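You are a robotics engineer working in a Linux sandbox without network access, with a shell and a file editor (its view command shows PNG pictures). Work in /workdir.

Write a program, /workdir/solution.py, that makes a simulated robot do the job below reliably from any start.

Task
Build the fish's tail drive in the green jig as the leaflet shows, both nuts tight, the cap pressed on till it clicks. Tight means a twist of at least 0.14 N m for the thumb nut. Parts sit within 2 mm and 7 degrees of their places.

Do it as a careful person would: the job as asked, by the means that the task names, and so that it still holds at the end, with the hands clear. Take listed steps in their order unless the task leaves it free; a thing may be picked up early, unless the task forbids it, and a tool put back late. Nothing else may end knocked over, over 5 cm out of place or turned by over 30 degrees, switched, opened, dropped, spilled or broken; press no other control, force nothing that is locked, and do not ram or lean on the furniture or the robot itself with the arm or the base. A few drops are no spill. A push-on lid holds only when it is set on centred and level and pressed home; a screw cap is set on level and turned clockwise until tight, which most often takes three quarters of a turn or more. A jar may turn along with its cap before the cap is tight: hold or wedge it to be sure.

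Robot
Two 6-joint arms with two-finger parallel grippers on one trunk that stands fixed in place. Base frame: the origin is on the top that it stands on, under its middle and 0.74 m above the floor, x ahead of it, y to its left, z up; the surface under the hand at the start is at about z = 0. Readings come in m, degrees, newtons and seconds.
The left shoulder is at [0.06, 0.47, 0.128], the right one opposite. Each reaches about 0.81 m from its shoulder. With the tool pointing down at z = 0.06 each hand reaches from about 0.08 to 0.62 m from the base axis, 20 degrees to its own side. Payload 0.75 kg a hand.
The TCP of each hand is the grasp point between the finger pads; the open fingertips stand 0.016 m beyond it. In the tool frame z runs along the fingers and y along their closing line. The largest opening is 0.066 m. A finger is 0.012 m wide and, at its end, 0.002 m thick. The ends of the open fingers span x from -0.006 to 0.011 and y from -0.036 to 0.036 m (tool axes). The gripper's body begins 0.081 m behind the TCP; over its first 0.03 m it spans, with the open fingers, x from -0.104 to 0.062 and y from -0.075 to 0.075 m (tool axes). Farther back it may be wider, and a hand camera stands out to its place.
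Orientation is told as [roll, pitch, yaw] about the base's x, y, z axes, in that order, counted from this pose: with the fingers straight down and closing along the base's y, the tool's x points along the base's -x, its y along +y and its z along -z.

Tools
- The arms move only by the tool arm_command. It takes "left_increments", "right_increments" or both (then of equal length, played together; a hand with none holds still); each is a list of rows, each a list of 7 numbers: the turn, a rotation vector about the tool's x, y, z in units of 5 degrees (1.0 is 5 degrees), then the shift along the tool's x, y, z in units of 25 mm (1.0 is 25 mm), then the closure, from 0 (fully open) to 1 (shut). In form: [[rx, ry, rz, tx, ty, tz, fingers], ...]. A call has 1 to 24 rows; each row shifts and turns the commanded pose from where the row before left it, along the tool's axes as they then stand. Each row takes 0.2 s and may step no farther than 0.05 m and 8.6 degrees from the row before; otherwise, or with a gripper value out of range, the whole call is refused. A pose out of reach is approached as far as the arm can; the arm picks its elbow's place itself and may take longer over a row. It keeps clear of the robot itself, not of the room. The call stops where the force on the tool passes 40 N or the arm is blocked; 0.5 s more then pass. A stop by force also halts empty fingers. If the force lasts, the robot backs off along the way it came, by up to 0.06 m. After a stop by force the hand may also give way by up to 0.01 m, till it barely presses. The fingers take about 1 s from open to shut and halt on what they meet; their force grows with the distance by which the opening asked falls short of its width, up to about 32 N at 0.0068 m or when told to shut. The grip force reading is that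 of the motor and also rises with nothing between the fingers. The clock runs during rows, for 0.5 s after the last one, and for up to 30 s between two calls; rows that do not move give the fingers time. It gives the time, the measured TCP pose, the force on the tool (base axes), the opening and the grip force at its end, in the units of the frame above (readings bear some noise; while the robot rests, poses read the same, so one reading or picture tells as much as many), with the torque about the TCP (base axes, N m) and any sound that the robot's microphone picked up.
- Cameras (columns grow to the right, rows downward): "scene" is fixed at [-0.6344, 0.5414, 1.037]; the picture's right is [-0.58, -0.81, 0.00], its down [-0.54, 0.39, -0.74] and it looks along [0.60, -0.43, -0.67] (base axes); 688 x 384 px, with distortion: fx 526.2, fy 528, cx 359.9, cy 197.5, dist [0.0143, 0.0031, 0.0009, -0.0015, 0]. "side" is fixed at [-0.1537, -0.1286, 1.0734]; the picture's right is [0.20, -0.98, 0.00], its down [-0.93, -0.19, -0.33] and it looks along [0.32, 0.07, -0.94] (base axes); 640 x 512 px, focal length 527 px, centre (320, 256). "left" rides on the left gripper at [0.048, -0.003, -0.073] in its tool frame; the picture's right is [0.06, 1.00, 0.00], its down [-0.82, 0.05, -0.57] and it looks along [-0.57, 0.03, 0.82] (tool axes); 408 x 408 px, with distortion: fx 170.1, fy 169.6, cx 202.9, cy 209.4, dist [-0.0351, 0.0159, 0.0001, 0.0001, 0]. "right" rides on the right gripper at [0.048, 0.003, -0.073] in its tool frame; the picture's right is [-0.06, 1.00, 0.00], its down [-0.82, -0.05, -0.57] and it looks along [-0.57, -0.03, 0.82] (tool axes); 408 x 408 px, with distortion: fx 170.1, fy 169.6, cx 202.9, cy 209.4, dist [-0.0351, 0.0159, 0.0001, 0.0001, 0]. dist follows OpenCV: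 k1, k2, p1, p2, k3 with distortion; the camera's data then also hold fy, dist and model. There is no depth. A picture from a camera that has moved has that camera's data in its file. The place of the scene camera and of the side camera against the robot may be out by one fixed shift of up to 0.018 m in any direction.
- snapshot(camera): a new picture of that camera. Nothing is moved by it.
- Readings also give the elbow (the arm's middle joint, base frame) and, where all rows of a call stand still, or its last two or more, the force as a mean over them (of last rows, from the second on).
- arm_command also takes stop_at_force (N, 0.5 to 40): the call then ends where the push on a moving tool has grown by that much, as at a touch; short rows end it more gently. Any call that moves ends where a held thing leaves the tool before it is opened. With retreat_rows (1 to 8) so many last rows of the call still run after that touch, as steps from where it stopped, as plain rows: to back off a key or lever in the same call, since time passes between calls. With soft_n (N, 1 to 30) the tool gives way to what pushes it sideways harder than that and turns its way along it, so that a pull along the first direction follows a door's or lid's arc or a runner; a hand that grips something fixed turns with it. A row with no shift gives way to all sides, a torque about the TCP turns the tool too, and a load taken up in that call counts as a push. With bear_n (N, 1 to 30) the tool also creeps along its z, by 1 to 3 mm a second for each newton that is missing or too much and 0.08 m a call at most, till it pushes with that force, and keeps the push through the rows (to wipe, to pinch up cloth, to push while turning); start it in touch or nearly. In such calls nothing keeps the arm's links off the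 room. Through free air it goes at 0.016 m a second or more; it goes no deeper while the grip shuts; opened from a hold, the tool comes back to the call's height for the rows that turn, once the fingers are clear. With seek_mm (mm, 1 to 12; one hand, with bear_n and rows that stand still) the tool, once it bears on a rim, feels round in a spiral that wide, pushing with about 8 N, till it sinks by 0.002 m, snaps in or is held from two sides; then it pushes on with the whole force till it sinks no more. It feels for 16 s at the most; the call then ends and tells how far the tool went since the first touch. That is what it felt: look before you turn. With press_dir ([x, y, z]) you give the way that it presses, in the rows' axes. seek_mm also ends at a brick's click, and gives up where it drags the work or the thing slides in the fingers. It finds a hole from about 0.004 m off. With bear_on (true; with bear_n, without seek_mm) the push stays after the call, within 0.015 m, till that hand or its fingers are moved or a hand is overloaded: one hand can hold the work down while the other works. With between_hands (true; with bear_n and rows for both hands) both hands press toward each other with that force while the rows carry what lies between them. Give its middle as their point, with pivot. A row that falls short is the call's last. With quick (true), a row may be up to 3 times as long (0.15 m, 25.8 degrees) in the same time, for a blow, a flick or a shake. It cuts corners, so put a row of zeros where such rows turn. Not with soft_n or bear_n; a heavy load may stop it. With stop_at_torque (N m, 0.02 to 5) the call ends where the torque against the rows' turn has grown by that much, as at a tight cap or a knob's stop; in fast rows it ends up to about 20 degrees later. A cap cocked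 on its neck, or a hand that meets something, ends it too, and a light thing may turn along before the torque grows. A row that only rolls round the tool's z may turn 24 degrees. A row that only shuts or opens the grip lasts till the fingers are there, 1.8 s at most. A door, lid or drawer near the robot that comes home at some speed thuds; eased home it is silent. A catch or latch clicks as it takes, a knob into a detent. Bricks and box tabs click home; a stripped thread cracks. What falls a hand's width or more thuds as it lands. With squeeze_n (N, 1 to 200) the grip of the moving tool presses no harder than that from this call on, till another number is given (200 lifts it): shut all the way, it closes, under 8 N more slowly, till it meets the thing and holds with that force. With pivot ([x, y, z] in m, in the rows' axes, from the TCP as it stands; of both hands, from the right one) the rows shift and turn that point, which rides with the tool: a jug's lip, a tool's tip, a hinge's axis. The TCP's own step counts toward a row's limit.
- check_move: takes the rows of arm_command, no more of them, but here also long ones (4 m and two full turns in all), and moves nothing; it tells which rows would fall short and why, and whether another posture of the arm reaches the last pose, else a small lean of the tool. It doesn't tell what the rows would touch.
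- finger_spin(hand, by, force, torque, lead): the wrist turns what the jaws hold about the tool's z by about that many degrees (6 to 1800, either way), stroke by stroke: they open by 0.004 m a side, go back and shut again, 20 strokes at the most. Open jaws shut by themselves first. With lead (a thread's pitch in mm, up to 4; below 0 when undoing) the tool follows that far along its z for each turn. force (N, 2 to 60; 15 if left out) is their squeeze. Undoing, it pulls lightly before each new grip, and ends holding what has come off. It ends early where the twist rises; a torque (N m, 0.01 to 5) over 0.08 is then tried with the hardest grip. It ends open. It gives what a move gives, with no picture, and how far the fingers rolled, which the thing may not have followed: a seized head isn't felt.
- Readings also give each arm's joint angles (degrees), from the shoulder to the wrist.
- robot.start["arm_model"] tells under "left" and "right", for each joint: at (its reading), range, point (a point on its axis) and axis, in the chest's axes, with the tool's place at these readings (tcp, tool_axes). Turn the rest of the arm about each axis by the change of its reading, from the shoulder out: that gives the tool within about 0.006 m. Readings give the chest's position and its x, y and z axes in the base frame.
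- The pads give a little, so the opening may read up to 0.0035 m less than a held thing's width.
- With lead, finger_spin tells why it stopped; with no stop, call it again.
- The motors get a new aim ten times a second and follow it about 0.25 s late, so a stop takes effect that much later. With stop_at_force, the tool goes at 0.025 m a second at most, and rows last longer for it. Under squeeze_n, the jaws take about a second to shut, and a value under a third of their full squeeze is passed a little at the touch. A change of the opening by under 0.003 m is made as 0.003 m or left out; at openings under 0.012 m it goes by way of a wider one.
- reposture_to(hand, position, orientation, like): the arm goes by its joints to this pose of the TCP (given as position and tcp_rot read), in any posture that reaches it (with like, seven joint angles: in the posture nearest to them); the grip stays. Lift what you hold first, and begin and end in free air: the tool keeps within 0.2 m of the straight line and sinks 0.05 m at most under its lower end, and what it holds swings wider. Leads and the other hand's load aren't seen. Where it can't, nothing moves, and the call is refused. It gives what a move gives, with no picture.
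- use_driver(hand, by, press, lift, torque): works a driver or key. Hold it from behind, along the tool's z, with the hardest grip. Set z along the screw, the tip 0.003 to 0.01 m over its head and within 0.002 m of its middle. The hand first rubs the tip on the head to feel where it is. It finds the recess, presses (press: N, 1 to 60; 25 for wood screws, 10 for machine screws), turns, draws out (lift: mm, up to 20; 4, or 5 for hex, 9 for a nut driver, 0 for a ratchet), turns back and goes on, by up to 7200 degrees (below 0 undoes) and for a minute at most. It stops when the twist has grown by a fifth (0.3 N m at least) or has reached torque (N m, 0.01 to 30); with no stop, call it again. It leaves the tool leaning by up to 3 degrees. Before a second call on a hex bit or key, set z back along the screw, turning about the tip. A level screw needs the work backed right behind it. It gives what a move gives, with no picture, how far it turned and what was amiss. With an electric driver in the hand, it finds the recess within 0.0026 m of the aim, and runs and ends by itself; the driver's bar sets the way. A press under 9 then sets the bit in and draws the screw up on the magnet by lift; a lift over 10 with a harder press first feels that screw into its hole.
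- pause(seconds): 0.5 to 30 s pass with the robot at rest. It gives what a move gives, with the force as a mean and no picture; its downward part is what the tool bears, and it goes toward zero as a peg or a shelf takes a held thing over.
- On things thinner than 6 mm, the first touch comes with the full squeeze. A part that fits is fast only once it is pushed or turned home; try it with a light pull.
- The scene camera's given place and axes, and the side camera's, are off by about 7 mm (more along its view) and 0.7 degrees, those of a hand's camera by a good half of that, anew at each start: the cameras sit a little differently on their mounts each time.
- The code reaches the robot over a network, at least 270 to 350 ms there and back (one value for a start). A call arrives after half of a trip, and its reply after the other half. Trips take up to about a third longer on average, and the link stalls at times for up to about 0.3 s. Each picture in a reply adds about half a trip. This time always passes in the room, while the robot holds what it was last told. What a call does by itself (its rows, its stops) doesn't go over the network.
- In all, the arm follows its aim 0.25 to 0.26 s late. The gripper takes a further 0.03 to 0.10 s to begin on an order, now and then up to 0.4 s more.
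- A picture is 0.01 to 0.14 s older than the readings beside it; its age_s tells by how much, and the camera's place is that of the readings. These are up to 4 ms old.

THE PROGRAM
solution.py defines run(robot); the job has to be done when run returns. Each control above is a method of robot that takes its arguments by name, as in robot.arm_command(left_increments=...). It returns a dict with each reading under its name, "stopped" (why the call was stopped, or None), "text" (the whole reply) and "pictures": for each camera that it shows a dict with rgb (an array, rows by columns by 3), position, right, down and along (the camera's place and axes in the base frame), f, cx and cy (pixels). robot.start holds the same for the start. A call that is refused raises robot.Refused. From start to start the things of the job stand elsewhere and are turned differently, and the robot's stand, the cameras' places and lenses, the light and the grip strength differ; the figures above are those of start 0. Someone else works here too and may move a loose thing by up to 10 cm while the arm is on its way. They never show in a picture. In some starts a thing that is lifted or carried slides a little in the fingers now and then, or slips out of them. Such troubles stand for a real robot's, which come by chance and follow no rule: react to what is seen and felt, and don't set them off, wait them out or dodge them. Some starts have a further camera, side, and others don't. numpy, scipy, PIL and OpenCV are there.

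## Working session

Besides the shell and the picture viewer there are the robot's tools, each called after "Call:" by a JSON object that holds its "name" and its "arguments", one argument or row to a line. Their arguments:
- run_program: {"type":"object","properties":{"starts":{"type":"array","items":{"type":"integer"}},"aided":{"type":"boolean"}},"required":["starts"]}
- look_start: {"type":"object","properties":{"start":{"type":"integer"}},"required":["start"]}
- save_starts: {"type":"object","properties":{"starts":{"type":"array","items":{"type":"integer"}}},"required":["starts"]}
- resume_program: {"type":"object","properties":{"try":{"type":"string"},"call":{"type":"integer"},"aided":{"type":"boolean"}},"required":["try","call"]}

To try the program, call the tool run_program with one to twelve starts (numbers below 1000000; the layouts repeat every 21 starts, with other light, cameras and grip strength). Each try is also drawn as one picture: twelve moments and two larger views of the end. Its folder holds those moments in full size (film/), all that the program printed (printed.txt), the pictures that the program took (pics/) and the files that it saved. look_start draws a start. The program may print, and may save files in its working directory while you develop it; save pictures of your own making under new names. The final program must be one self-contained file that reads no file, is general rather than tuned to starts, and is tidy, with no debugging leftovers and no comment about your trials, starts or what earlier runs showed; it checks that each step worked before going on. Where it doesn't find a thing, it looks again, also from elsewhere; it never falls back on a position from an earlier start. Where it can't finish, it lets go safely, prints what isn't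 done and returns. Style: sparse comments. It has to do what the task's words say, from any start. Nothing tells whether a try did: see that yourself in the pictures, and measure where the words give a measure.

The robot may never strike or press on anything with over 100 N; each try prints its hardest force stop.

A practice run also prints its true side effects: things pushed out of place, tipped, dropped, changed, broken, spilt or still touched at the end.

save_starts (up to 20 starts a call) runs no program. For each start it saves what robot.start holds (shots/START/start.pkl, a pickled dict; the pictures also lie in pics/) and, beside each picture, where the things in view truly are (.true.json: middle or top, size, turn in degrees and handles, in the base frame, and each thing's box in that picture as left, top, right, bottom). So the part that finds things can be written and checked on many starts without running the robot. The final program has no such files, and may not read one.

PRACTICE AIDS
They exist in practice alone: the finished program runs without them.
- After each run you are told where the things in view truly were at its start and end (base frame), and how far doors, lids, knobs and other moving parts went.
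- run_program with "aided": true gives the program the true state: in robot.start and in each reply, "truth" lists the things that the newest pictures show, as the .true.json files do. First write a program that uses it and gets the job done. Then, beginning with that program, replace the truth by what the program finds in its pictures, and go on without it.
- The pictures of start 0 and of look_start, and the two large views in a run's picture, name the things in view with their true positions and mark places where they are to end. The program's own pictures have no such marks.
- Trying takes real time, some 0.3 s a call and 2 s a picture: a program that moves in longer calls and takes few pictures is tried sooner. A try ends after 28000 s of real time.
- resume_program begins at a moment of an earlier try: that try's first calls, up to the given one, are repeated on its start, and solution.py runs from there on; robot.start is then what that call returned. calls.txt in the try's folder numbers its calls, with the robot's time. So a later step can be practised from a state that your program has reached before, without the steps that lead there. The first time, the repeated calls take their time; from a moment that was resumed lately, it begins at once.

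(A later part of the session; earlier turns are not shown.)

```bash
cd /workdir; ls; wc -l src/*.py dev/*.py; cat src/a_geom.py src/b_mesh.py src/c_parts.py
```

```text
dev
pics
runs
shots
solution.py
src
start0
tab.py
v
   83 src/a_geom.py
   99 src/b_mesh.py
   18 src/c_parts.py
  245 src/d_fit.py
  136 src/e_search.py
   76 src/f_chain.py
   18 dev/an1.py
   12 dev/an2.py
   16 dev/an3.py
   17 dev/c1.py
   37 dev/c2.py
    9 dev/crops.py
   46 dev/data.py
    8 dev/f_chassis.py
   11 dev/f_jig.py
   16 dev/f_small.py
   31 dev/kin.py
   19 dev/lib.py
   96 dev/models0.py
   14 dev/plot.py
   54 dev/shape.py
   18 dev/sheet.py
   11 dev/t1.py
   13 dev/t10.py
    7 dev/t11.py
   11 dev/t2.py
    4 dev/t3.py
   31 dev/t4.py
   22 dev/t5.py
   14 dev/t6.py
   27 dev/t7.py
   13 dev/t8.py
   18 dev/t9.py
   34 dev/x0.py
 1284 total
"""Builds the fish's tail drive in the green jig.

Every part is located by fitting a rendered model to pictures of the hand cameras. The same
fits calibrate the arms, and tell after each step whether the part has gone home.
"""
import copy

import cv2
import numpy as np
from scipy import sparse
from scipy.spatial.transform import Rotation

MM = 0.001
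DEG = np.pi / 180
DOWN = np.diag([-1.0, 1.0, -1.0])
UP = np.array([0.0, 0.0, 1.0])


# ---------------------------------------------------------------- geometry

def turn(v):
    return cv2.Rodrigues(np.asarray(v, float))[0]


def turn_vector(R):
    return Rotation.from_matrix(R).as_rotvec()


def spin(angle):
    return turn([0, 0, angle])


def pose(R=None, p=(0, 0, 0)):
    T = np.eye(4)
    if R is not None:
        T[:3, :3] = R
    T[:3, 3] = p
    return T


def shift(x=0.0, y=0.0, z=0.0):
    return pose(None, (x, y, z))


def flat(x, y, z, yaw):
    return pose(spin(yaw), (x, y, z))


def inv(T):
    return pose(T[:3, :3].T, -T[:3, :3].T @ T[:3, 3])


def twist(v):
    return pose(turn(v[3:6]), v[:3])


def untwist(T):
    return np.r_[T[:3, 3], turn_vector(T[:3, :3])]


def apply(T, points):
    return np.asarray(points, float) @ T[:3, :3].T + T[:3, 3]


def yaw_of(T):
    return np.arctan2(T[1, 0] - T[0, 1], T[0, 0] + T[1, 1])


def tilt_of(T):
    return np.arccos(np.clip(T[2, 2], -1, 1))


def wrap(angle, period=2 * np.pi):
    return (angle + period / 2) % period - period / 2


def norm(v):
    return float(np.linalg.norm(v))


def jacobian(function, x, step=1e-6):
    base = function(x)
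    return base, np.stack([(function(x + step * e) - base) / step for e in np.eye(len(x))], -1)


# ---------------------------------------------------------------- meshes (sizes in mm)

class Mesh:
    """Quads, each with shading terms whose colours are fitted to the picture."""

    def __init__(self, paint):
        self.paint = paint
        self.faces, self.terms, self.paints = [], [], []

    def quad(self, group, corners, smooth=False):
        v = np.array(corners, float)
        n = np.cross(v[2] - v[0], v[3] - v[1])
        if norm(n) < 1e-9:
            return
        n /= norm(n)
        if smooth and abs(n[2]) < 0.95:
            terms = {(group, 'side'): 1.0, (group, 'x'): n[0], (group, 'y'): n[1]}
        else:
            terms = {(group, *np.round(n * 1.4).astype(int).tolist()): 1.0}
        self.faces.append(v * MM)
        self.terms.append(terms)
        self.paints.append(self.paint)

    def band(self, group, lower, upper, smooth=False):
        for i in range(len(lower)):
            j = (i + 1) % len(lower)
            self.quad(group, [lower[i], lower[j], upper[j], upper[i]], smooth)

    def lid(self, group, loop):
        for i in range(1, len(loop) - 1, 2):
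            self.quad(group, [loop[0], loop[i], loop[i + 1], loop[min(i + 2, len(loop) - 1)]])

    def loft(self, group, loops, smooth=False):
        for lower, upper in zip(loops, loops[1:]):
            self.band(group, lower, upper, smooth)
        self.lid(group, loops[-1])
        self.lid(group, loops[0][::-1])

    def box(self, group, x0, x1, y0, y1, z0, z1):
        (x0, x1), (y0, y1) = sorted((x0, x1)), sorted((y0, y1))
        outline = [(x0, y0), (x1, y0), (x1, y1), (x0, y1)]
        self.loft(group, [lift(outline, z0), lift(outline, z1)])

    def lathe(self, group, x, y, profile, n=16):
        self.loft(group, [lift(circle(r, n, x, y), z) for r, z in profile], True)

    def ring(self, group, outer, inner, z0, z1, smooth=True, walls=True):
        if walls:
            self.band(group, lift(outer, z0), lift(outer, z1), smooth)
        self.band(group, lift(outer, z1), lift(inner, z1))
        self.band(group + ' bore', lift(inner, z1), lift(inner, z0), smooth)
        self.band(group, lift(inner, z0), lift(outer, z0))

    def pierced(self, group, length, width, height, holes):
        """A bar along x; each hole is (x, outline about that x)."""
        rim = [(-length / 2, -width / 2), (length / 2, -width / 2), (length / 2, width / 2), (-length / 2, width / 2)]
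        self.band(group, lift(rim, 0), lift(rim, height))
        cuts = [-length / 2]
        for x, outline in holes:
            half = np.abs(outline).max() + 0.5
            cell = outline / np.abs(outline).max(1)[:, None] * [half, width / 2]
            self.ring(group, cell + [x, 0], outline + [x, 0], 0, height, len(outline) > 4, False)
            cuts += [x - half, x + half]
        cuts.append(length / 2)
        for x0, x1 in zip(cuts[::2], cuts[1::2]):
            self.quad(group, lift([(x0, -width / 2), (x1, -width / 2), (x1, width / 2), (x0, width / 2)], height))

    def finish(self):
        self.faces, self.paints = np.array(self.faces), np.array(self.paints)
        self.keys = list(dict.fromkeys(k for terms in self.terms for k in terms))
        self.shading = np.array([[terms.get(k, 0.0) for k in self.keys] for terms in self.terms], np.float32)
        _, first, group = np.unique(self.shading, axis=0, return_index=True, return_inverse=True)
        self.alike = first[group.ravel()]
        corners = self.faces.reshape(-1, 3)
        self.low, self.high = corners.min(0), corners.max(0)
        self.points = np.unique(corners.round(4), axis=0)
        return self


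def lift(outline, z):
    return np.c_[np.asarray(outline, float), np.full(len(outline), float(z))]


def circle(r, n, x=0.0, y=0.0):
    a = np.arange(n) * 2 * np.pi / n
    r = r / np.cos(np.pi / n) ** (2 / 3)
    return np.c_[x + r * np.cos(a), y + r * np.sin(a)]


def toothed(root, tip, teeth, first=0, count=None):
    steps = np.arange(first, first + (count or teeth))[:, None] + [-0.32, -0.15, 0.15, 0.32]
    a = steps.ravel() * 2 * np.pi / teeth
    return np.tile([root, tip, tip, root], len(steps))[:, None] * np.c_[np.cos(a), np.sin(a)]


def shrunk(outline, r):
    return r * outline / np.linalg.norm(outline, axis=1)[:, None]


def finger_mesh(side):
    # height, front edge, back edge, inner face, outer face
    levels = [(-84.6, 16.7, -23.3, 10.1, 25.0), (-59.9, 20.7, -17.4, 7.55, 25.0), (-57.7, 25.7, -22.4, 7.3, 25.0),
              (-54.6, 28.0, -24.6, 7.0, 25.6), (-51.1, 28.8, -24.6, 6.63, 25.5), (-47.5, 28.55, -23.4, 6.27, 24.9),
              (-44.0, 24.65, -22.0, 5.9, 24.3), (-39.4, 20.35, -20.25, 5.44, 25.95), (15.3, 9.69, -0.3, -0.18, 1.59)]
    loops = [lift([(front, side * inner), (front, side * outer), (back, side * outer), (back, side * inner)][::side], z)
             for z, front, back, inner, outer in levels]
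    m = Mesh('black')
    for i, (lower, upper) in enumerate(zip(loops, loops[1:])):
        for k in range(4):
            m.quad('inner' if k == 3 else f'rim {i}', [lower[k], lower[(k + 1) % 4], upper[(k + 1) % 4], upper[k]])
    m.lid('tip', loops[-1])
    return m.finish()


FINGERS = [finger_mesh(1), finger_mesh(-1)]
```

```bash
cd /workdir; cat src/d_fit.py src/e_search.py src/f_chain.py
```

```text
# ---------------------------------------------------------------- rendering and model fitting

class View:
    """An undistorted picture."""

    def __init__(self, picture, blur=0.7):
        self.f, self.cx, self.cy = (float(picture[k]) for k in ('f', 'cx', 'cy'))
        rgb = np.asarray(picture['rgb'])[:, :, :3].astype(np.float32)
        self.h, self.w = rgb.shape[:2]
        ideal = np.array([[self.f, 0, self.cx], [0, self.f, self.cy], [0, 0, 1]])
        real = ideal.copy()
        real[1, 1] = picture.get('fy', self.f)
        maps = cv2.initUndistortRectifyMap(real, np.asarray(picture.get('dist', np.zeros(5)), float), None,
                                           ideal, (self.w, self.h), cv2.CV_32FC1)
        self.rgb = cv2.remap(rgb, *maps, cv2.INTER_CUBIC, borderMode=cv2.BORDER_REPLICATE)
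        axes = np.array([picture['right'], picture['down'], picture['along']], float).T
        u, _, vt = np.linalg.svd(axes)
        self.given = pose(u @ vt, picture['position'])
        self.blur, self.maps = blur, {}

    def project(self, points):
        points = np.asarray(points, float)
        return points[..., :2] / np.maximum(points[..., 2:], 1e-3) * self.f + [self.cx, self.cy]

    def ray(self, u, v):
        return np.array([(u - self.cx) / self.f, (v - self.cy) / self.f, 1.0])

    def window(self, points, margin):
        points = points[points[:, 2] > 0.01]
        if not len(points):
            return None
        uv = self.project(points)
        x0, y0 = np.maximum(np.floor(uv.min(0) - margin), 0).astype(int)
        x1, y1 = np.minimum(np.ceil(uv.max(0) + margin), [self.w, self.h]).astype(int)
        return (x0, y0, x1 - x0, y1 - y0) if min(x1 - x0, y1 - y0) > 4 else None


def spread(counts):
    owner = np.repeat(np.arange(len(counts)), counts)
    return owner, np.arange(len(owner)) - np.repeat(np.cumsum(counts) - counts, counts)


def raster(view, quads, window, fine):
    """Index of the nearest quad (0 for none, else index + 1) and inverse depth, at `fine` samples a pixel."""
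    w, h = int(window[2] * fine), int(window[3] * fine)
    step = 1 / (fine * view.f)
    x0 = (window[0] - 0.5 - view.cx) / view.f + step / 2
    y0 = (window[1] - 0.5 - view.cy) / view.f + step / 2
    normal = np.cross(quads[:, 2] - quads[:, 0], quads[:, 3] - quads[:, 1])
    offset = (normal * quads[:, 0]).sum(1)
    shown = np.flatnonzero((offset < -1e-13) & (quads[:, :, 2].max(1) > 0.005))
    q, plane = quads[shown], normal[shown] / offset[shown, None]
    rows = (q[:, :, 1] / np.maximum(q[:, :, 2], 1e-6) - y0) / step
    behind = q[:, :, 2].min(1) < 0.001
    top = np.where(behind, 0, np.ceil(rows.min(1)).clip(0, h)).astype(int)
    end = np.where(behind, h, (np.floor(rows.max(1)) + 1).clip(0, h)).astype(int)
    face, row = spread(np.maximum(end - top, 0))
    row += top[face]
    y = y0 + row * step
    edges = np.cross(np.roll(q, -1, 1), q)[face]
    a, rest = edges[:, :, 0], edges[:, :, 1] * y[:, None] + edges[:, :, 2]
    a = np.where(np.abs(a) < 1e-20, 1e-20, a)
    bound = np.where(np.abs(edges).sum(2) > 0, (-rest / a - x0) / step, -1.0)
    left = np.ceil(np.where(a > 0, bound, -1).max(1)).clip(0, w).astype(int)
    right = (np.floor(np.where(a < 0, bound, w).min(1)) + 1).clip(0, w).astype(int)
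    counts = np.maximum(right - left, 0)
    run = np.arange(counts.sum()) - np.repeat(np.cumsum(counts) - counts, counts)
    near = plane[face, 0] * (x0 + left * step) + plane[face, 1] * y + plane[face, 2]
    start = (np.clip(near * 2 ** 24, 0, 2 ** 40).astype(np.int64) << 14) + shown[face] + 1
    slope = np.clip(plane[face, 0] * step * 2 ** 24, -2 ** 30, 2 ** 30).astype(np.int64) << 14
    buffer = np.zeros(w * h, np.int64)
    np.maximum.at(buffer, np.repeat(row * w + left, counts) + run,
                  np.repeat(start, counts) + np.repeat(slope, counts) * run)
    buffer = buffer.reshape(h, w)
    return (buffer & 0x3FFF).astype(np.int32), (buffer >> 14).astype(np.float32) / 2 ** 24


def smooth(image, sigma):
    if sigma < 0.2:
        return image
    return cv2.GaussianBlur(image, (0, 0), sigma, borderType=cv2.BORDER_REPLICATE).reshape(image.shape)


class Match:
    """Compares the edges of rendered bodies, each a (mesh, pose in the camera), with a picture."""

    def __init__(self, view, bodies, window, scale=1, fine=3):
        self.view, self.bodies, self.scale, self.fine = view, bodies, scale, fine
        x0, y0 = window[:2]
        self.w, self.h = w, h = max(window[2] // scale, 1), max(window[3] // scale, 1)
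        self.window = (x0, y0, w * scale, h * scale)
        quads = np.concatenate([apply(T, mesh.faces) for mesh, T in bodies])
        index, self.nearness = raster(view, quads, self.window, fine / scale + 1e-9)
        starts = np.cumsum([1] + [len(mesh.faces) for mesh, _ in bodies])
        self.alike = np.concatenate([[0]] + [mesh.alike + k for (mesh, _), k in zip(bodies, starts)]).astype(np.int32)
        self.index = self.alike[index]
        self.owner = np.r_[-1, np.repeat(np.arange(len(bodies)), [len(mesh.faces) for mesh, _ in bodies])]
        self.shading = sparse.block_diag([np.zeros((1, 1))] + [m.shading for m, _ in bodies], 'csr', np.float32)
        self.picture = cv2.resize(view.rgb[y0:y0 + h * scale, x0:x0 + w * scale], (w, h),
                                  interpolation=cv2.INTER_AREA)
        self.sigma = np.hypot(view.blur / scale, 0.5)
        self.edges = self.find_edges()
        marks = np.zeros(h * w, np.uint8)
        for edge in self.edges:
            marks[edge[0]] = 1
        self.used = np.flatnonzero(cv2.dilate(marks.reshape(h, w), np.ones((5, 5), np.uint8)))
        self.solve_colours()

    def find_edges(self):
        found = []
        for axis, (dy, dx) in enumerate(((0, 1), (1, 0))):
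            rows, cols = self.index.shape
            y, x = np.nonzero(self.index[:rows - dy, :cols - dx] != self.index[dy:, dx:])
            a, b = self.index[y, x], self.index[y + dy, x + dx]
            na, nb = self.nearness[y, x], self.nearness[y + dy, x + dx]
            owner = self.owner[np.where(na > nb, a, b)]
            u = (x + 0.5 + dx / 2) * self.scale / self.fine + self.window[0] - 0.5
            v = (y + 0.5 + dy / 2) * self.scale / self.fine + self.window[1] - 0.5
            cell = y // self.fine * self.w + x // self.fine
            across = (x + dx) // self.fine + (y + dy) // self.fine * self.w
            found.append((cell, across, a, b, owner, (u - self.view.cx) / self.view.f,
                          (v - self.view.cy) / self.view.f, np.maximum(na, nb), axis))
        return found

    def band_pass(self, image, sigma):
        low = smooth(image, sigma)
        return (low - smooth(low, 1.6)).reshape(self.w * self.h, -1)[self.used]

    def coverage(self):
        n = self.fine
        by_pixel = self.index.reshape(self.h, n, self.w, n).transpose(0, 2, 1, 3).ravel()
        return sparse.csr_matrix((np.full(len(by_pixel), 1 / n ** 2, np.float32), by_pixel,
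                                  np.arange(0, len(by_pixel) + 1, n * n)), (self.w * self.h, len(self.owner)))

    def solve_colours(self):
        self.seen = self.band_pass(self.picture, 0.5)
        self.colours = np.zeros((len(self.owner), 3), np.float32)
        self.error, self.weight, self.noise = self.seen, np.ones(len(self.used), np.float32), 1.0
        self.cover = self.coverage()
        terms = (self.cover @ self.shading).tocsc()
        present = np.flatnonzero(np.diff(terms.indptr))
        if not len(present) or len(self.used) < 20:
            return
        basis = self.band_pass(terms[:, present].toarray(order='C').reshape(self.h, self.w, -1), self.sigma)
        for _ in range(3):
            weighted = basis.T * self.weight
            solution = np.linalg.solve(weighted @ basis + 0.01 * np.eye(len(present)), weighted @ self.seen)
            self.error = self.seen - basis @ solution.astype(np.float32)
            power = (self.error ** 2).mean(1)
            self.noise = max(float(np.sqrt(np.median(power))) * 1.3, 0.15)
            local = np.zeros(self.h * self.w, np.float32)
            local[self.used] = power
            local = smooth(local.reshape(self.h, self.w), 1.2).ravel()[self.used]
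            self.weight = 1 / (1 + local / (2 * self.noise) ** 2)
        self.colours = (self.shading[:, present] @ solution).astype(np.float32)

    def slopes(self, body):
        """Change of the band-passed rendering with a twist of that body in the camera frame."""
        total = np.zeros((self.h * self.w, 18), np.float32)
        for cell, across, a, b, owner, x, y, near, axis in self.edges:
            k = np.flatnonzero(owner == body)
            x, y, near, zero = x[k], y[k], near[k], np.zeros(len(k))
            flow = ([near, zero, -x * near, -x * y, 1 + x * x, -y] if axis == 0 else
                    [zero, near, -y * near, -1 - y * y, x * y, x])
            jump = (self.colours[a[k]] - self.colours[b[k]]) * (self.view.f / self.scale / self.fine / 2)
            change = (jump[:, :, None] * np.stack(flow, 1)[:, None, :]).reshape(-1, 18).astype(np.float32)
            both = sparse.csc_matrix((np.ones(2 * len(k), np.float32), np.c_[cell[k], across[k]].ravel(),
                                      np.arange(0, 2 * len(k) + 1, 2)), (self.h * self.w, len(k)))
            total += both @ change
        return self.band_pass(total.reshape(self.h, self.w, 18), self.sigma).reshape(-1, 6)

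    def mask(self, body):
        return (self.cover @ (self.owner == body).astype(np.float32)).reshape(self.h, self.w)

    def gain(self):
        """Edge energy that the rendering explains."""
        return float((self.seen ** 2).sum() - (self.error ** 2).sum())

    def share(self, body):
        """Part of the edge energy along that body's edges that the rendering explains."""
        near = np.zeros(self.h * self.w, np.float32)
        for edge in self.edges:
            near[edge[0][edge[4] == body]] = 1
        near = cv2.dilate(near.reshape(self.h, self.w), np.ones((3, 3), np.uint8)).ravel()[self.used]
        return float(1 - (near @ (self.error ** 2).sum(1) + 1) / (near @ (self.seen ** 2).sum(1) + 1))


class Shot:
    """A view, the meshes in it, and their poses in the camera as a function of the unknowns."""

    def __init__(self, view, meshes, poses, framed=(0,), limit=None):
        self.view, self.meshes, self.poses, self.framed, self.limit = view, meshes, poses, framed, limit

    def match(self, x, scale=1, window=None):
        placed = self.poses(x)
        window = window or self.frame(x, scale)
        if window is None:
            return None
        fine = 4 if window[2] * window[3] < 12000 * scale ** 2 else 3
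        return Match(self.view, list(zip(self.meshes, placed)), window, scale, fine)

    def frame(self, x, scale=1):
        placed = self.poses(x)
        points = np.concatenate([apply(placed[i], self.meshes[i].points) for i in self.framed])
        window = self.view.window(points, 5 * scale + 2)
        if window and self.limit:
            x0, y0 = np.maximum(window[:2], self.limit[:2])
            x1, y1 = np.minimum(np.add(window[:2], window[2:]), np.add(self.limit[:2], self.limit[2:]))
            window = (x0, y0, x1 - x0, y1 - y0) if min(x1 - x0, y1 - y0) > 4 else None
        return window

    def equations(self, x, scale):
        self.last = match = self.match(x, scale)
        if match is None or len(match.used) < 20:
            return 0.0, 0.0
        placed = self.poses(x)
        moved = [self.poses(x + 1e-6 * e) for e in np.eye(len(x))]
        J = np.zeros((3 * len(match.used), len(x)), np.float32)
        for body, T in enumerate(placed):
            D = np.array([m[body] @ inv(T) - np.eye(4) for m in moved]) / 1e-6
            chain = np.stack([D[:, 0, 3], D[:, 1, 3], D[:, 2, 3], D[:, 2, 1], D[:, 0, 2], D[:, 1, 0]])
            if np.abs(chain).max() > 1e-4:
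                J += match.slopes(body) @ chain.astype(np.float32)
        # Neighbouring pixels and the three colours are far from independent.
        weighted = J.T * (np.repeat(match.weight, 3) / (match.noise ** 2 * 40))
        return (weighted @ J).astype(float), (weighted @ match.error.ravel()).astype(float)


def fit(shots, sigma, start=None, scales=(2, 1), rounds=8):
    """Gauss-Newton for unknowns with a prior of zero and the given spread; gives them and their information."""
    sigma = np.asarray(sigma, float)
    prior = np.diag(sigma ** -2.0) if sigma.ndim == 1 else np.linalg.inv(sigma)
    x = np.zeros(len(sigma)) if start is None else np.array(start, float)
    H = np.zeros_like(prior)
    for scale in scales:
        for _ in range(rounds):
            parts = [shot.equations(x, scale) for shot in shots]
            H = sum(p[0] for p in parts) + np.zeros_like(prior)
            step = np.linalg.solve(H + prior, sum(p[1] for p in parts) - prior @ x)
            x = x + 1.2 * step
            if step @ (H + prior) @ step < (0.5 if scale == scales[-1] else 3.0):
                break
    return x, H


# ---------------------------------------------------------------- search by colour

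# Limits of warmth, greenness and lightness against the table; each rises over its first and falls over its last pair.
PAINTS = {
    'green': ((-0.3, -0.2, 0.25, 0.4), (0.08, 0.2, 8, 9), (-9, -8, 8, 9)),
    'grey': ((0.04, 0.1, 0.26, 0.36), (-0.14, -0.1, 0.02, 0.05), (-2.0, -1.6, -0.15, 0.0)),
    'black': ((-0.2, -0.1, 0.3, 0.45), (-0.15, -0.1, 0.06, 0.1), (-9, -8, -0.75, -0.4)),
    'white': ((0.1, 0.2, 0.4, 0.5), (-0.08, -0.05, 0.06, 0.09), (-0.9, -0.45, 8, 9)),
    'steel': ((0.02, 0.08, 0.35, 0.5), (-0.14, -0.1, 0.04, 0.08), (-1.6, -1.2, 8, 9)),
    'red': ((0.2, 0.45, 8, 9), (-9, -8, -0.22, -0.1), (-9, -8, 8, 9)),
    'blue': ((-9, -8, -0.35, -0.12), (-9, -8, 0.03, 0.08), (-9, -8, 8, 9)),
    'brass': ((0.25, 0.55, 8, 9), (0.06, 0.14, 8, 9), (-9, -8, 8, 9)),
    'wood': ((0.3, 0.5, 1.0, 1.25), (-0.07, -0.02, 0.09, 0.14), (-9, -8, 8, 9)),
    'orange': ((0.65, 0.95, 8, 9), (-0.3, -0.22, 8, 9), (-9, -8, 8, 9)),
}
GLOSSY = ('steel', 'brass', 'orange')


def tones(rgb):
    r, g, b = np.moveaxis(np.log(np.maximum(rgb, 0) + 8), -1, 0)
    return np.stack([r - b, g - (r + b) / 2, g], -1)


def table_tone(views):
    """The commonest pale tone on the working area."""
    samples = []
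    for view in views:
        v, u = np.mgrid[4:view.h:4, 4:view.w:4].reshape(2, -1)
        rays = np.c_[(u - view.cx) / view.f, (v - view.cy) / view.f, np.ones(len(u))] @ view.pose[:3, :3].T
        spot = view.pose[:3, 3] - rays * view.pose[2, 3] / np.minimum(rays[:, 2:], -1e-3)
        tone = tones(smooth(view.rgb, 1.5)[v, u])
        samples.append(tone[(np.abs(spot[:, 0] - 0.18) < 0.18) & (np.abs(spot[:, 1]) < 0.42)
                            & (tone[:, 2] > 4.1) & (tone[:, 0] < 0.12) & (np.abs(tone[:, 1] - 0.03) < 0.08)])
    samples = np.concatenate(samples)
    middle = np.median(samples, 0)
    for _ in range(3):
        middle = np.median(samples[np.abs(samples[:, 0] - middle[0]) < 0.04], 0)
    return middle


def paint_map(view, paint):
    if paint not in view.maps:
        tone = tones(smooth(view.rgb, 0.6)) - view.table
        found = np.prod([np.interp(tone[..., i], limits, (0, 1, 1, 0)) for i, limits in enumerate(PAINTS[paint])], 0)
        if paint in GLOSSY:
            found = np.maximum(found, (view.rgb[..., 0] > 238) & (tone[..., 2] > 0.2))
        view.maps[paint] = found.astype(np.float32)
    return view.maps[paint]


class Plan:
    """A view turned to look straight down, so that a level at the given height is true to scale."""

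    def __init__(self, view, centre, height, reach, step):
        self.step, self.height, self.size = step, height, int(2 * reach / step) + 1
        self.corner = np.array([centre[0] - reach, centre[1] + reach])
        eye = view.pose[:3, 3]
        self.camera = inv(pose(np.diag([1.0, -1.0, -1.0]), eye))
        self.f = (eye[2] - height) / step
        self.cx, self.cy = (eye[0] - self.corner[0]) / step, (self.corner[1] - eye[1]) / step
        v, u = np.mgrid[:self.size, :self.size]
        local = apply(inv(view.pose), self.place(u, v))
        self.lookup = np.where(local[..., 2:] > 0.01, view.project(local), -9).clip(-9, 9999).astype(np.float32)
        self.view, self.maps = view, {}
        self.valid = self.warp(view.free)

    def place(self, u, v):
        return np.stack([self.corner[0] + u * self.step, self.corner[1] - v * self.step, 0 * u + self.height], -1)

    def warp(self, image):
        return cv2.remap(image, self.lookup, None, cv2.INTER_LINEAR)

    def paint(self, paint):
        if paint not in self.maps:
            self.maps[paint] = self.warp(paint_map(self.view, paint) * self.view.free)
        return self.maps[paint]

    def score(self, mesh, T, reach):
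        """Best likeness of the mesh's coloured outline when slid by up to reach, and the pose there."""
        local = apply(self.camera @ T, mesh.points)
        uv = local[:, :2] / np.maximum(local[:, 2:], 0.02) * self.f + [self.cx, self.cy]
        n = int(reach / self.step) + 1
        (x0, y0), (x1, y1) = np.maximum(uv.min(0) - 4, n).astype(int), np.minimum(uv.max(0) + 5, self.size - n).astype(int)
        if min(x1 - x0, y1 - y0) < 4:
            return -1.0, T
        index, _ = raster(self, apply(self.camera @ T, mesh.faces), (x0, y0, x1 - x0, y1 - y0), 1)
        cut = np.s_[y0 - n:y1 + n, x0 - n:x1 + n]
        total = weights = 0
        for paint in np.unique(mesh.paints):
            inside = np.r_[False, mesh.paints == paint][index].astype(np.float32)
            if paint not in PAINTS or inside.sum() < 3:
                continue
            around = cv2.dilate(inside, np.ones((7, 7), np.uint8)) - inside
            (a, seen_a), (b, seen_b) = ([cv2.matchTemplate(image[cut], mask, cv2.TM_CCORR) / (mask.sum() + 1e-3)
                                         for image in (self.paint(paint), self.valid)] for mask in (inside, around))
            weight = inside.sum() ** 0.25
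            total = total + weight * (a / np.maximum(seen_a, 0.7) - b / np.maximum(seen_b, 0.3))
            weights += weight
        if not weights:
            return -1.0, T
        _, best, _, (u, v) = cv2.minMaxLoc(total / weights)
        return best, shift((u - n) * self.step, (n - v) * self.step) @ T


def search(view, mesh, guess, reach, sweep):
    """Slides the mesh within reach and turns it within the sweep; gives (score, pose) of its best few places."""
    size = norm(mesh.high[:2] - mesh.low[:2])
    step = max(size / 70, 0.6 * norm(view.pose[:3, 3] - guess[:3, 3]) / view.f)
    points = apply(guess, mesh.points)
    height = np.median(points[:, 2]) if size < 0.06 else points[:, 2].min() + 0.005
    eye = view.pose[:3, 3]
    shadow = eye + (points - eye) * (eye[2] - height) / np.maximum(eye[2] - points[:, 2:], 0.03)
    span = min(np.linalg.norm(shadow[:, :2] - guess[:2, 3], axis=1).max() * 1.3, 0.35)
    plan = Plan(view, guess[:2, 3], height, span + 2 * reach + 8 * step, step)
    count = int(np.ceil(sweep / (12 * DEG)))
    turns = (np.arange(count) - (count - 1) / 2) * sweep / count if count else [0.0]
    tried = sorted((plan.score(mesh, guess @ flat(0, 0, 0, a), reach) for a in turns), key=lambda t: -t[0])
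    found = []
    for score, T in tried:
        if len(found) < 2 and all(abs(wrap(yaw_of(T) - yaw_of(other))) > 40 * DEG for _, other in found):
            for angle in (6 * DEG, 3 * DEG, 1.5 * DEG) if count else (0.0,):
                score, T = max((plan.score(mesh, T @ flat(0, 0, 0, a), 4 * step) for a in {0.0, angle, -angle}),
                               key=lambda t: t[0])
            found.append((score, T))
    return sorted(found, key=lambda t: -t[0])


def painted(view, meshes):
    """The view reduced to the meshes' paints; fits to it converge from far off."""
    plain = copy.copy(view)
    plain.rgb = np.zeros_like(view.rgb)
    for i, paint in enumerate(sorted({p for mesh in meshes for p in mesh.paints.tolist()} & set(PAINTS))):
        plain.rgb[..., i % 3] += 100 * paint_map(view, paint) * view.free
    return plain


# ---------------------------------------------------------------- kinematics

JOINTS = [0, 1, 3, 4, 5, 6]


def pointing_down(position, yaw):
    return pose(spin(yaw) @ DOWN, position)


def heading(T):
    return yaw_of(T[:3, :3] @ DOWN)


class Chain:
    def __init__(self, model, chest):
        self.rest = np.array(model['at'])[JOINTS] * DEG
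        self.limits = np.array(model['range'])[JOINTS].T * DEG
        self.points = np.array(model['point'])[JOINTS] + [0, 0, chest[2]]
        self.axes = np.array(model['axis'])[JOINTS]
        self.axes /= np.linalg.norm(self.axes, axis=1)[:, None]
        u, _, vt = np.linalg.svd(np.array(model['tool_axes']).T)
        self.end = pose(u @ vt, np.add(model['tcp'], [0, 0, chest[2]]))
        self.base = self.points[1]

    def links(self, q):
        """The tool's pose, and the direction and a point of each joint's axis."""
        R, t, axes, points = np.eye(3), np.zeros(3), [], []
        for axis, point, angle in zip(self.axes, self.points, q - self.rest):
            axes.append(R @ axis)
            points.append(R @ point + t)
            R = R @ turn(axis * angle)
            t = points[-1] - R @ point
        return pose(R, t) @ self.end, np.array(axes), np.array(points)

    def tool(self, q):
        return self.links(q)[0]

    def torques(self, q):
        """Gravity's torque on each joint."""
        T, axes, points = self.links(q)
        masses = [(1, 0.8, 0.3 * points[1] + 0.7 * points[2]), (2, 0.35, 0.5 * (points[2] + points[3])),
                  (3, 0.4, 0.5 * (points[3] + points[4])), (4, 0.8, 0.6 * points[4] + 0.4 * T[:3, 3])]
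        levers = np.array([sum((m * (c - points[j]) for link, m, c in masses if link >= j), np.zeros(3))
                           for j in range(6)])
        return 9.81 * (axes[:, 1] * levers[:, 0] - axes[:, 0] * levers[:, 1])

    def refine(self, goal, q):
        q = np.array(q, float)
        for _ in range(30):
            T, axes, points = self.links(q)
            error = np.r_[goal[:3, 3] - T[:3, 3], cv2.Rodrigues(goal[:3, :3] @ T[:3, :3].T)[0].ravel()]
            if norm(error) < 2e-5:
                return q
            J = np.vstack([np.cross(axes, T[:3, 3] - points).T, axes.T])
            step = np.linalg.solve(J.T @ J + 1e-7 * np.eye(6), J.T @ error)
            q += step * min(1, 0.5 / np.abs(step).max())
        return None

    def solve(self, goal, margin=3 * DEG):
        """Joint angles for a pose with the elbow up and the wrist bent down, or None."""
        wrist = goal[:3, 3] - norm(self.end[:3, 3] - self.points[4]) * goal[:3, 2] - self.base
        if norm(wrist) > norm(self.points[2] - self.base) + norm(self.points[4] - self.points[2]) - 0.008:
            return None
        q = np.array([np.arctan2(wrist[1], wrist[0]) * self.axes[0, 2], 0.2, 1.4, 0, 1.54, 0])
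        x_axis = self.tool(q)[:3, :3].T @ goal[:3, 0]
        q[5] = np.arctan2(x_axis[1], x_axis[0]) * (self.axes[5] @ self.end[:3, 2])
        q = self.refine(goal, q)
        if q is None:
            return None
        q[5] = wrap(q[5])
        return q if self.allows(q, margin) and q[4] > 15 * DEG else None

    def allows(self, q, margin=2 * DEG):
        return bool(np.all(q > self.limits[0] + margin) and np.all(q < self.limits[1] - margin))
```

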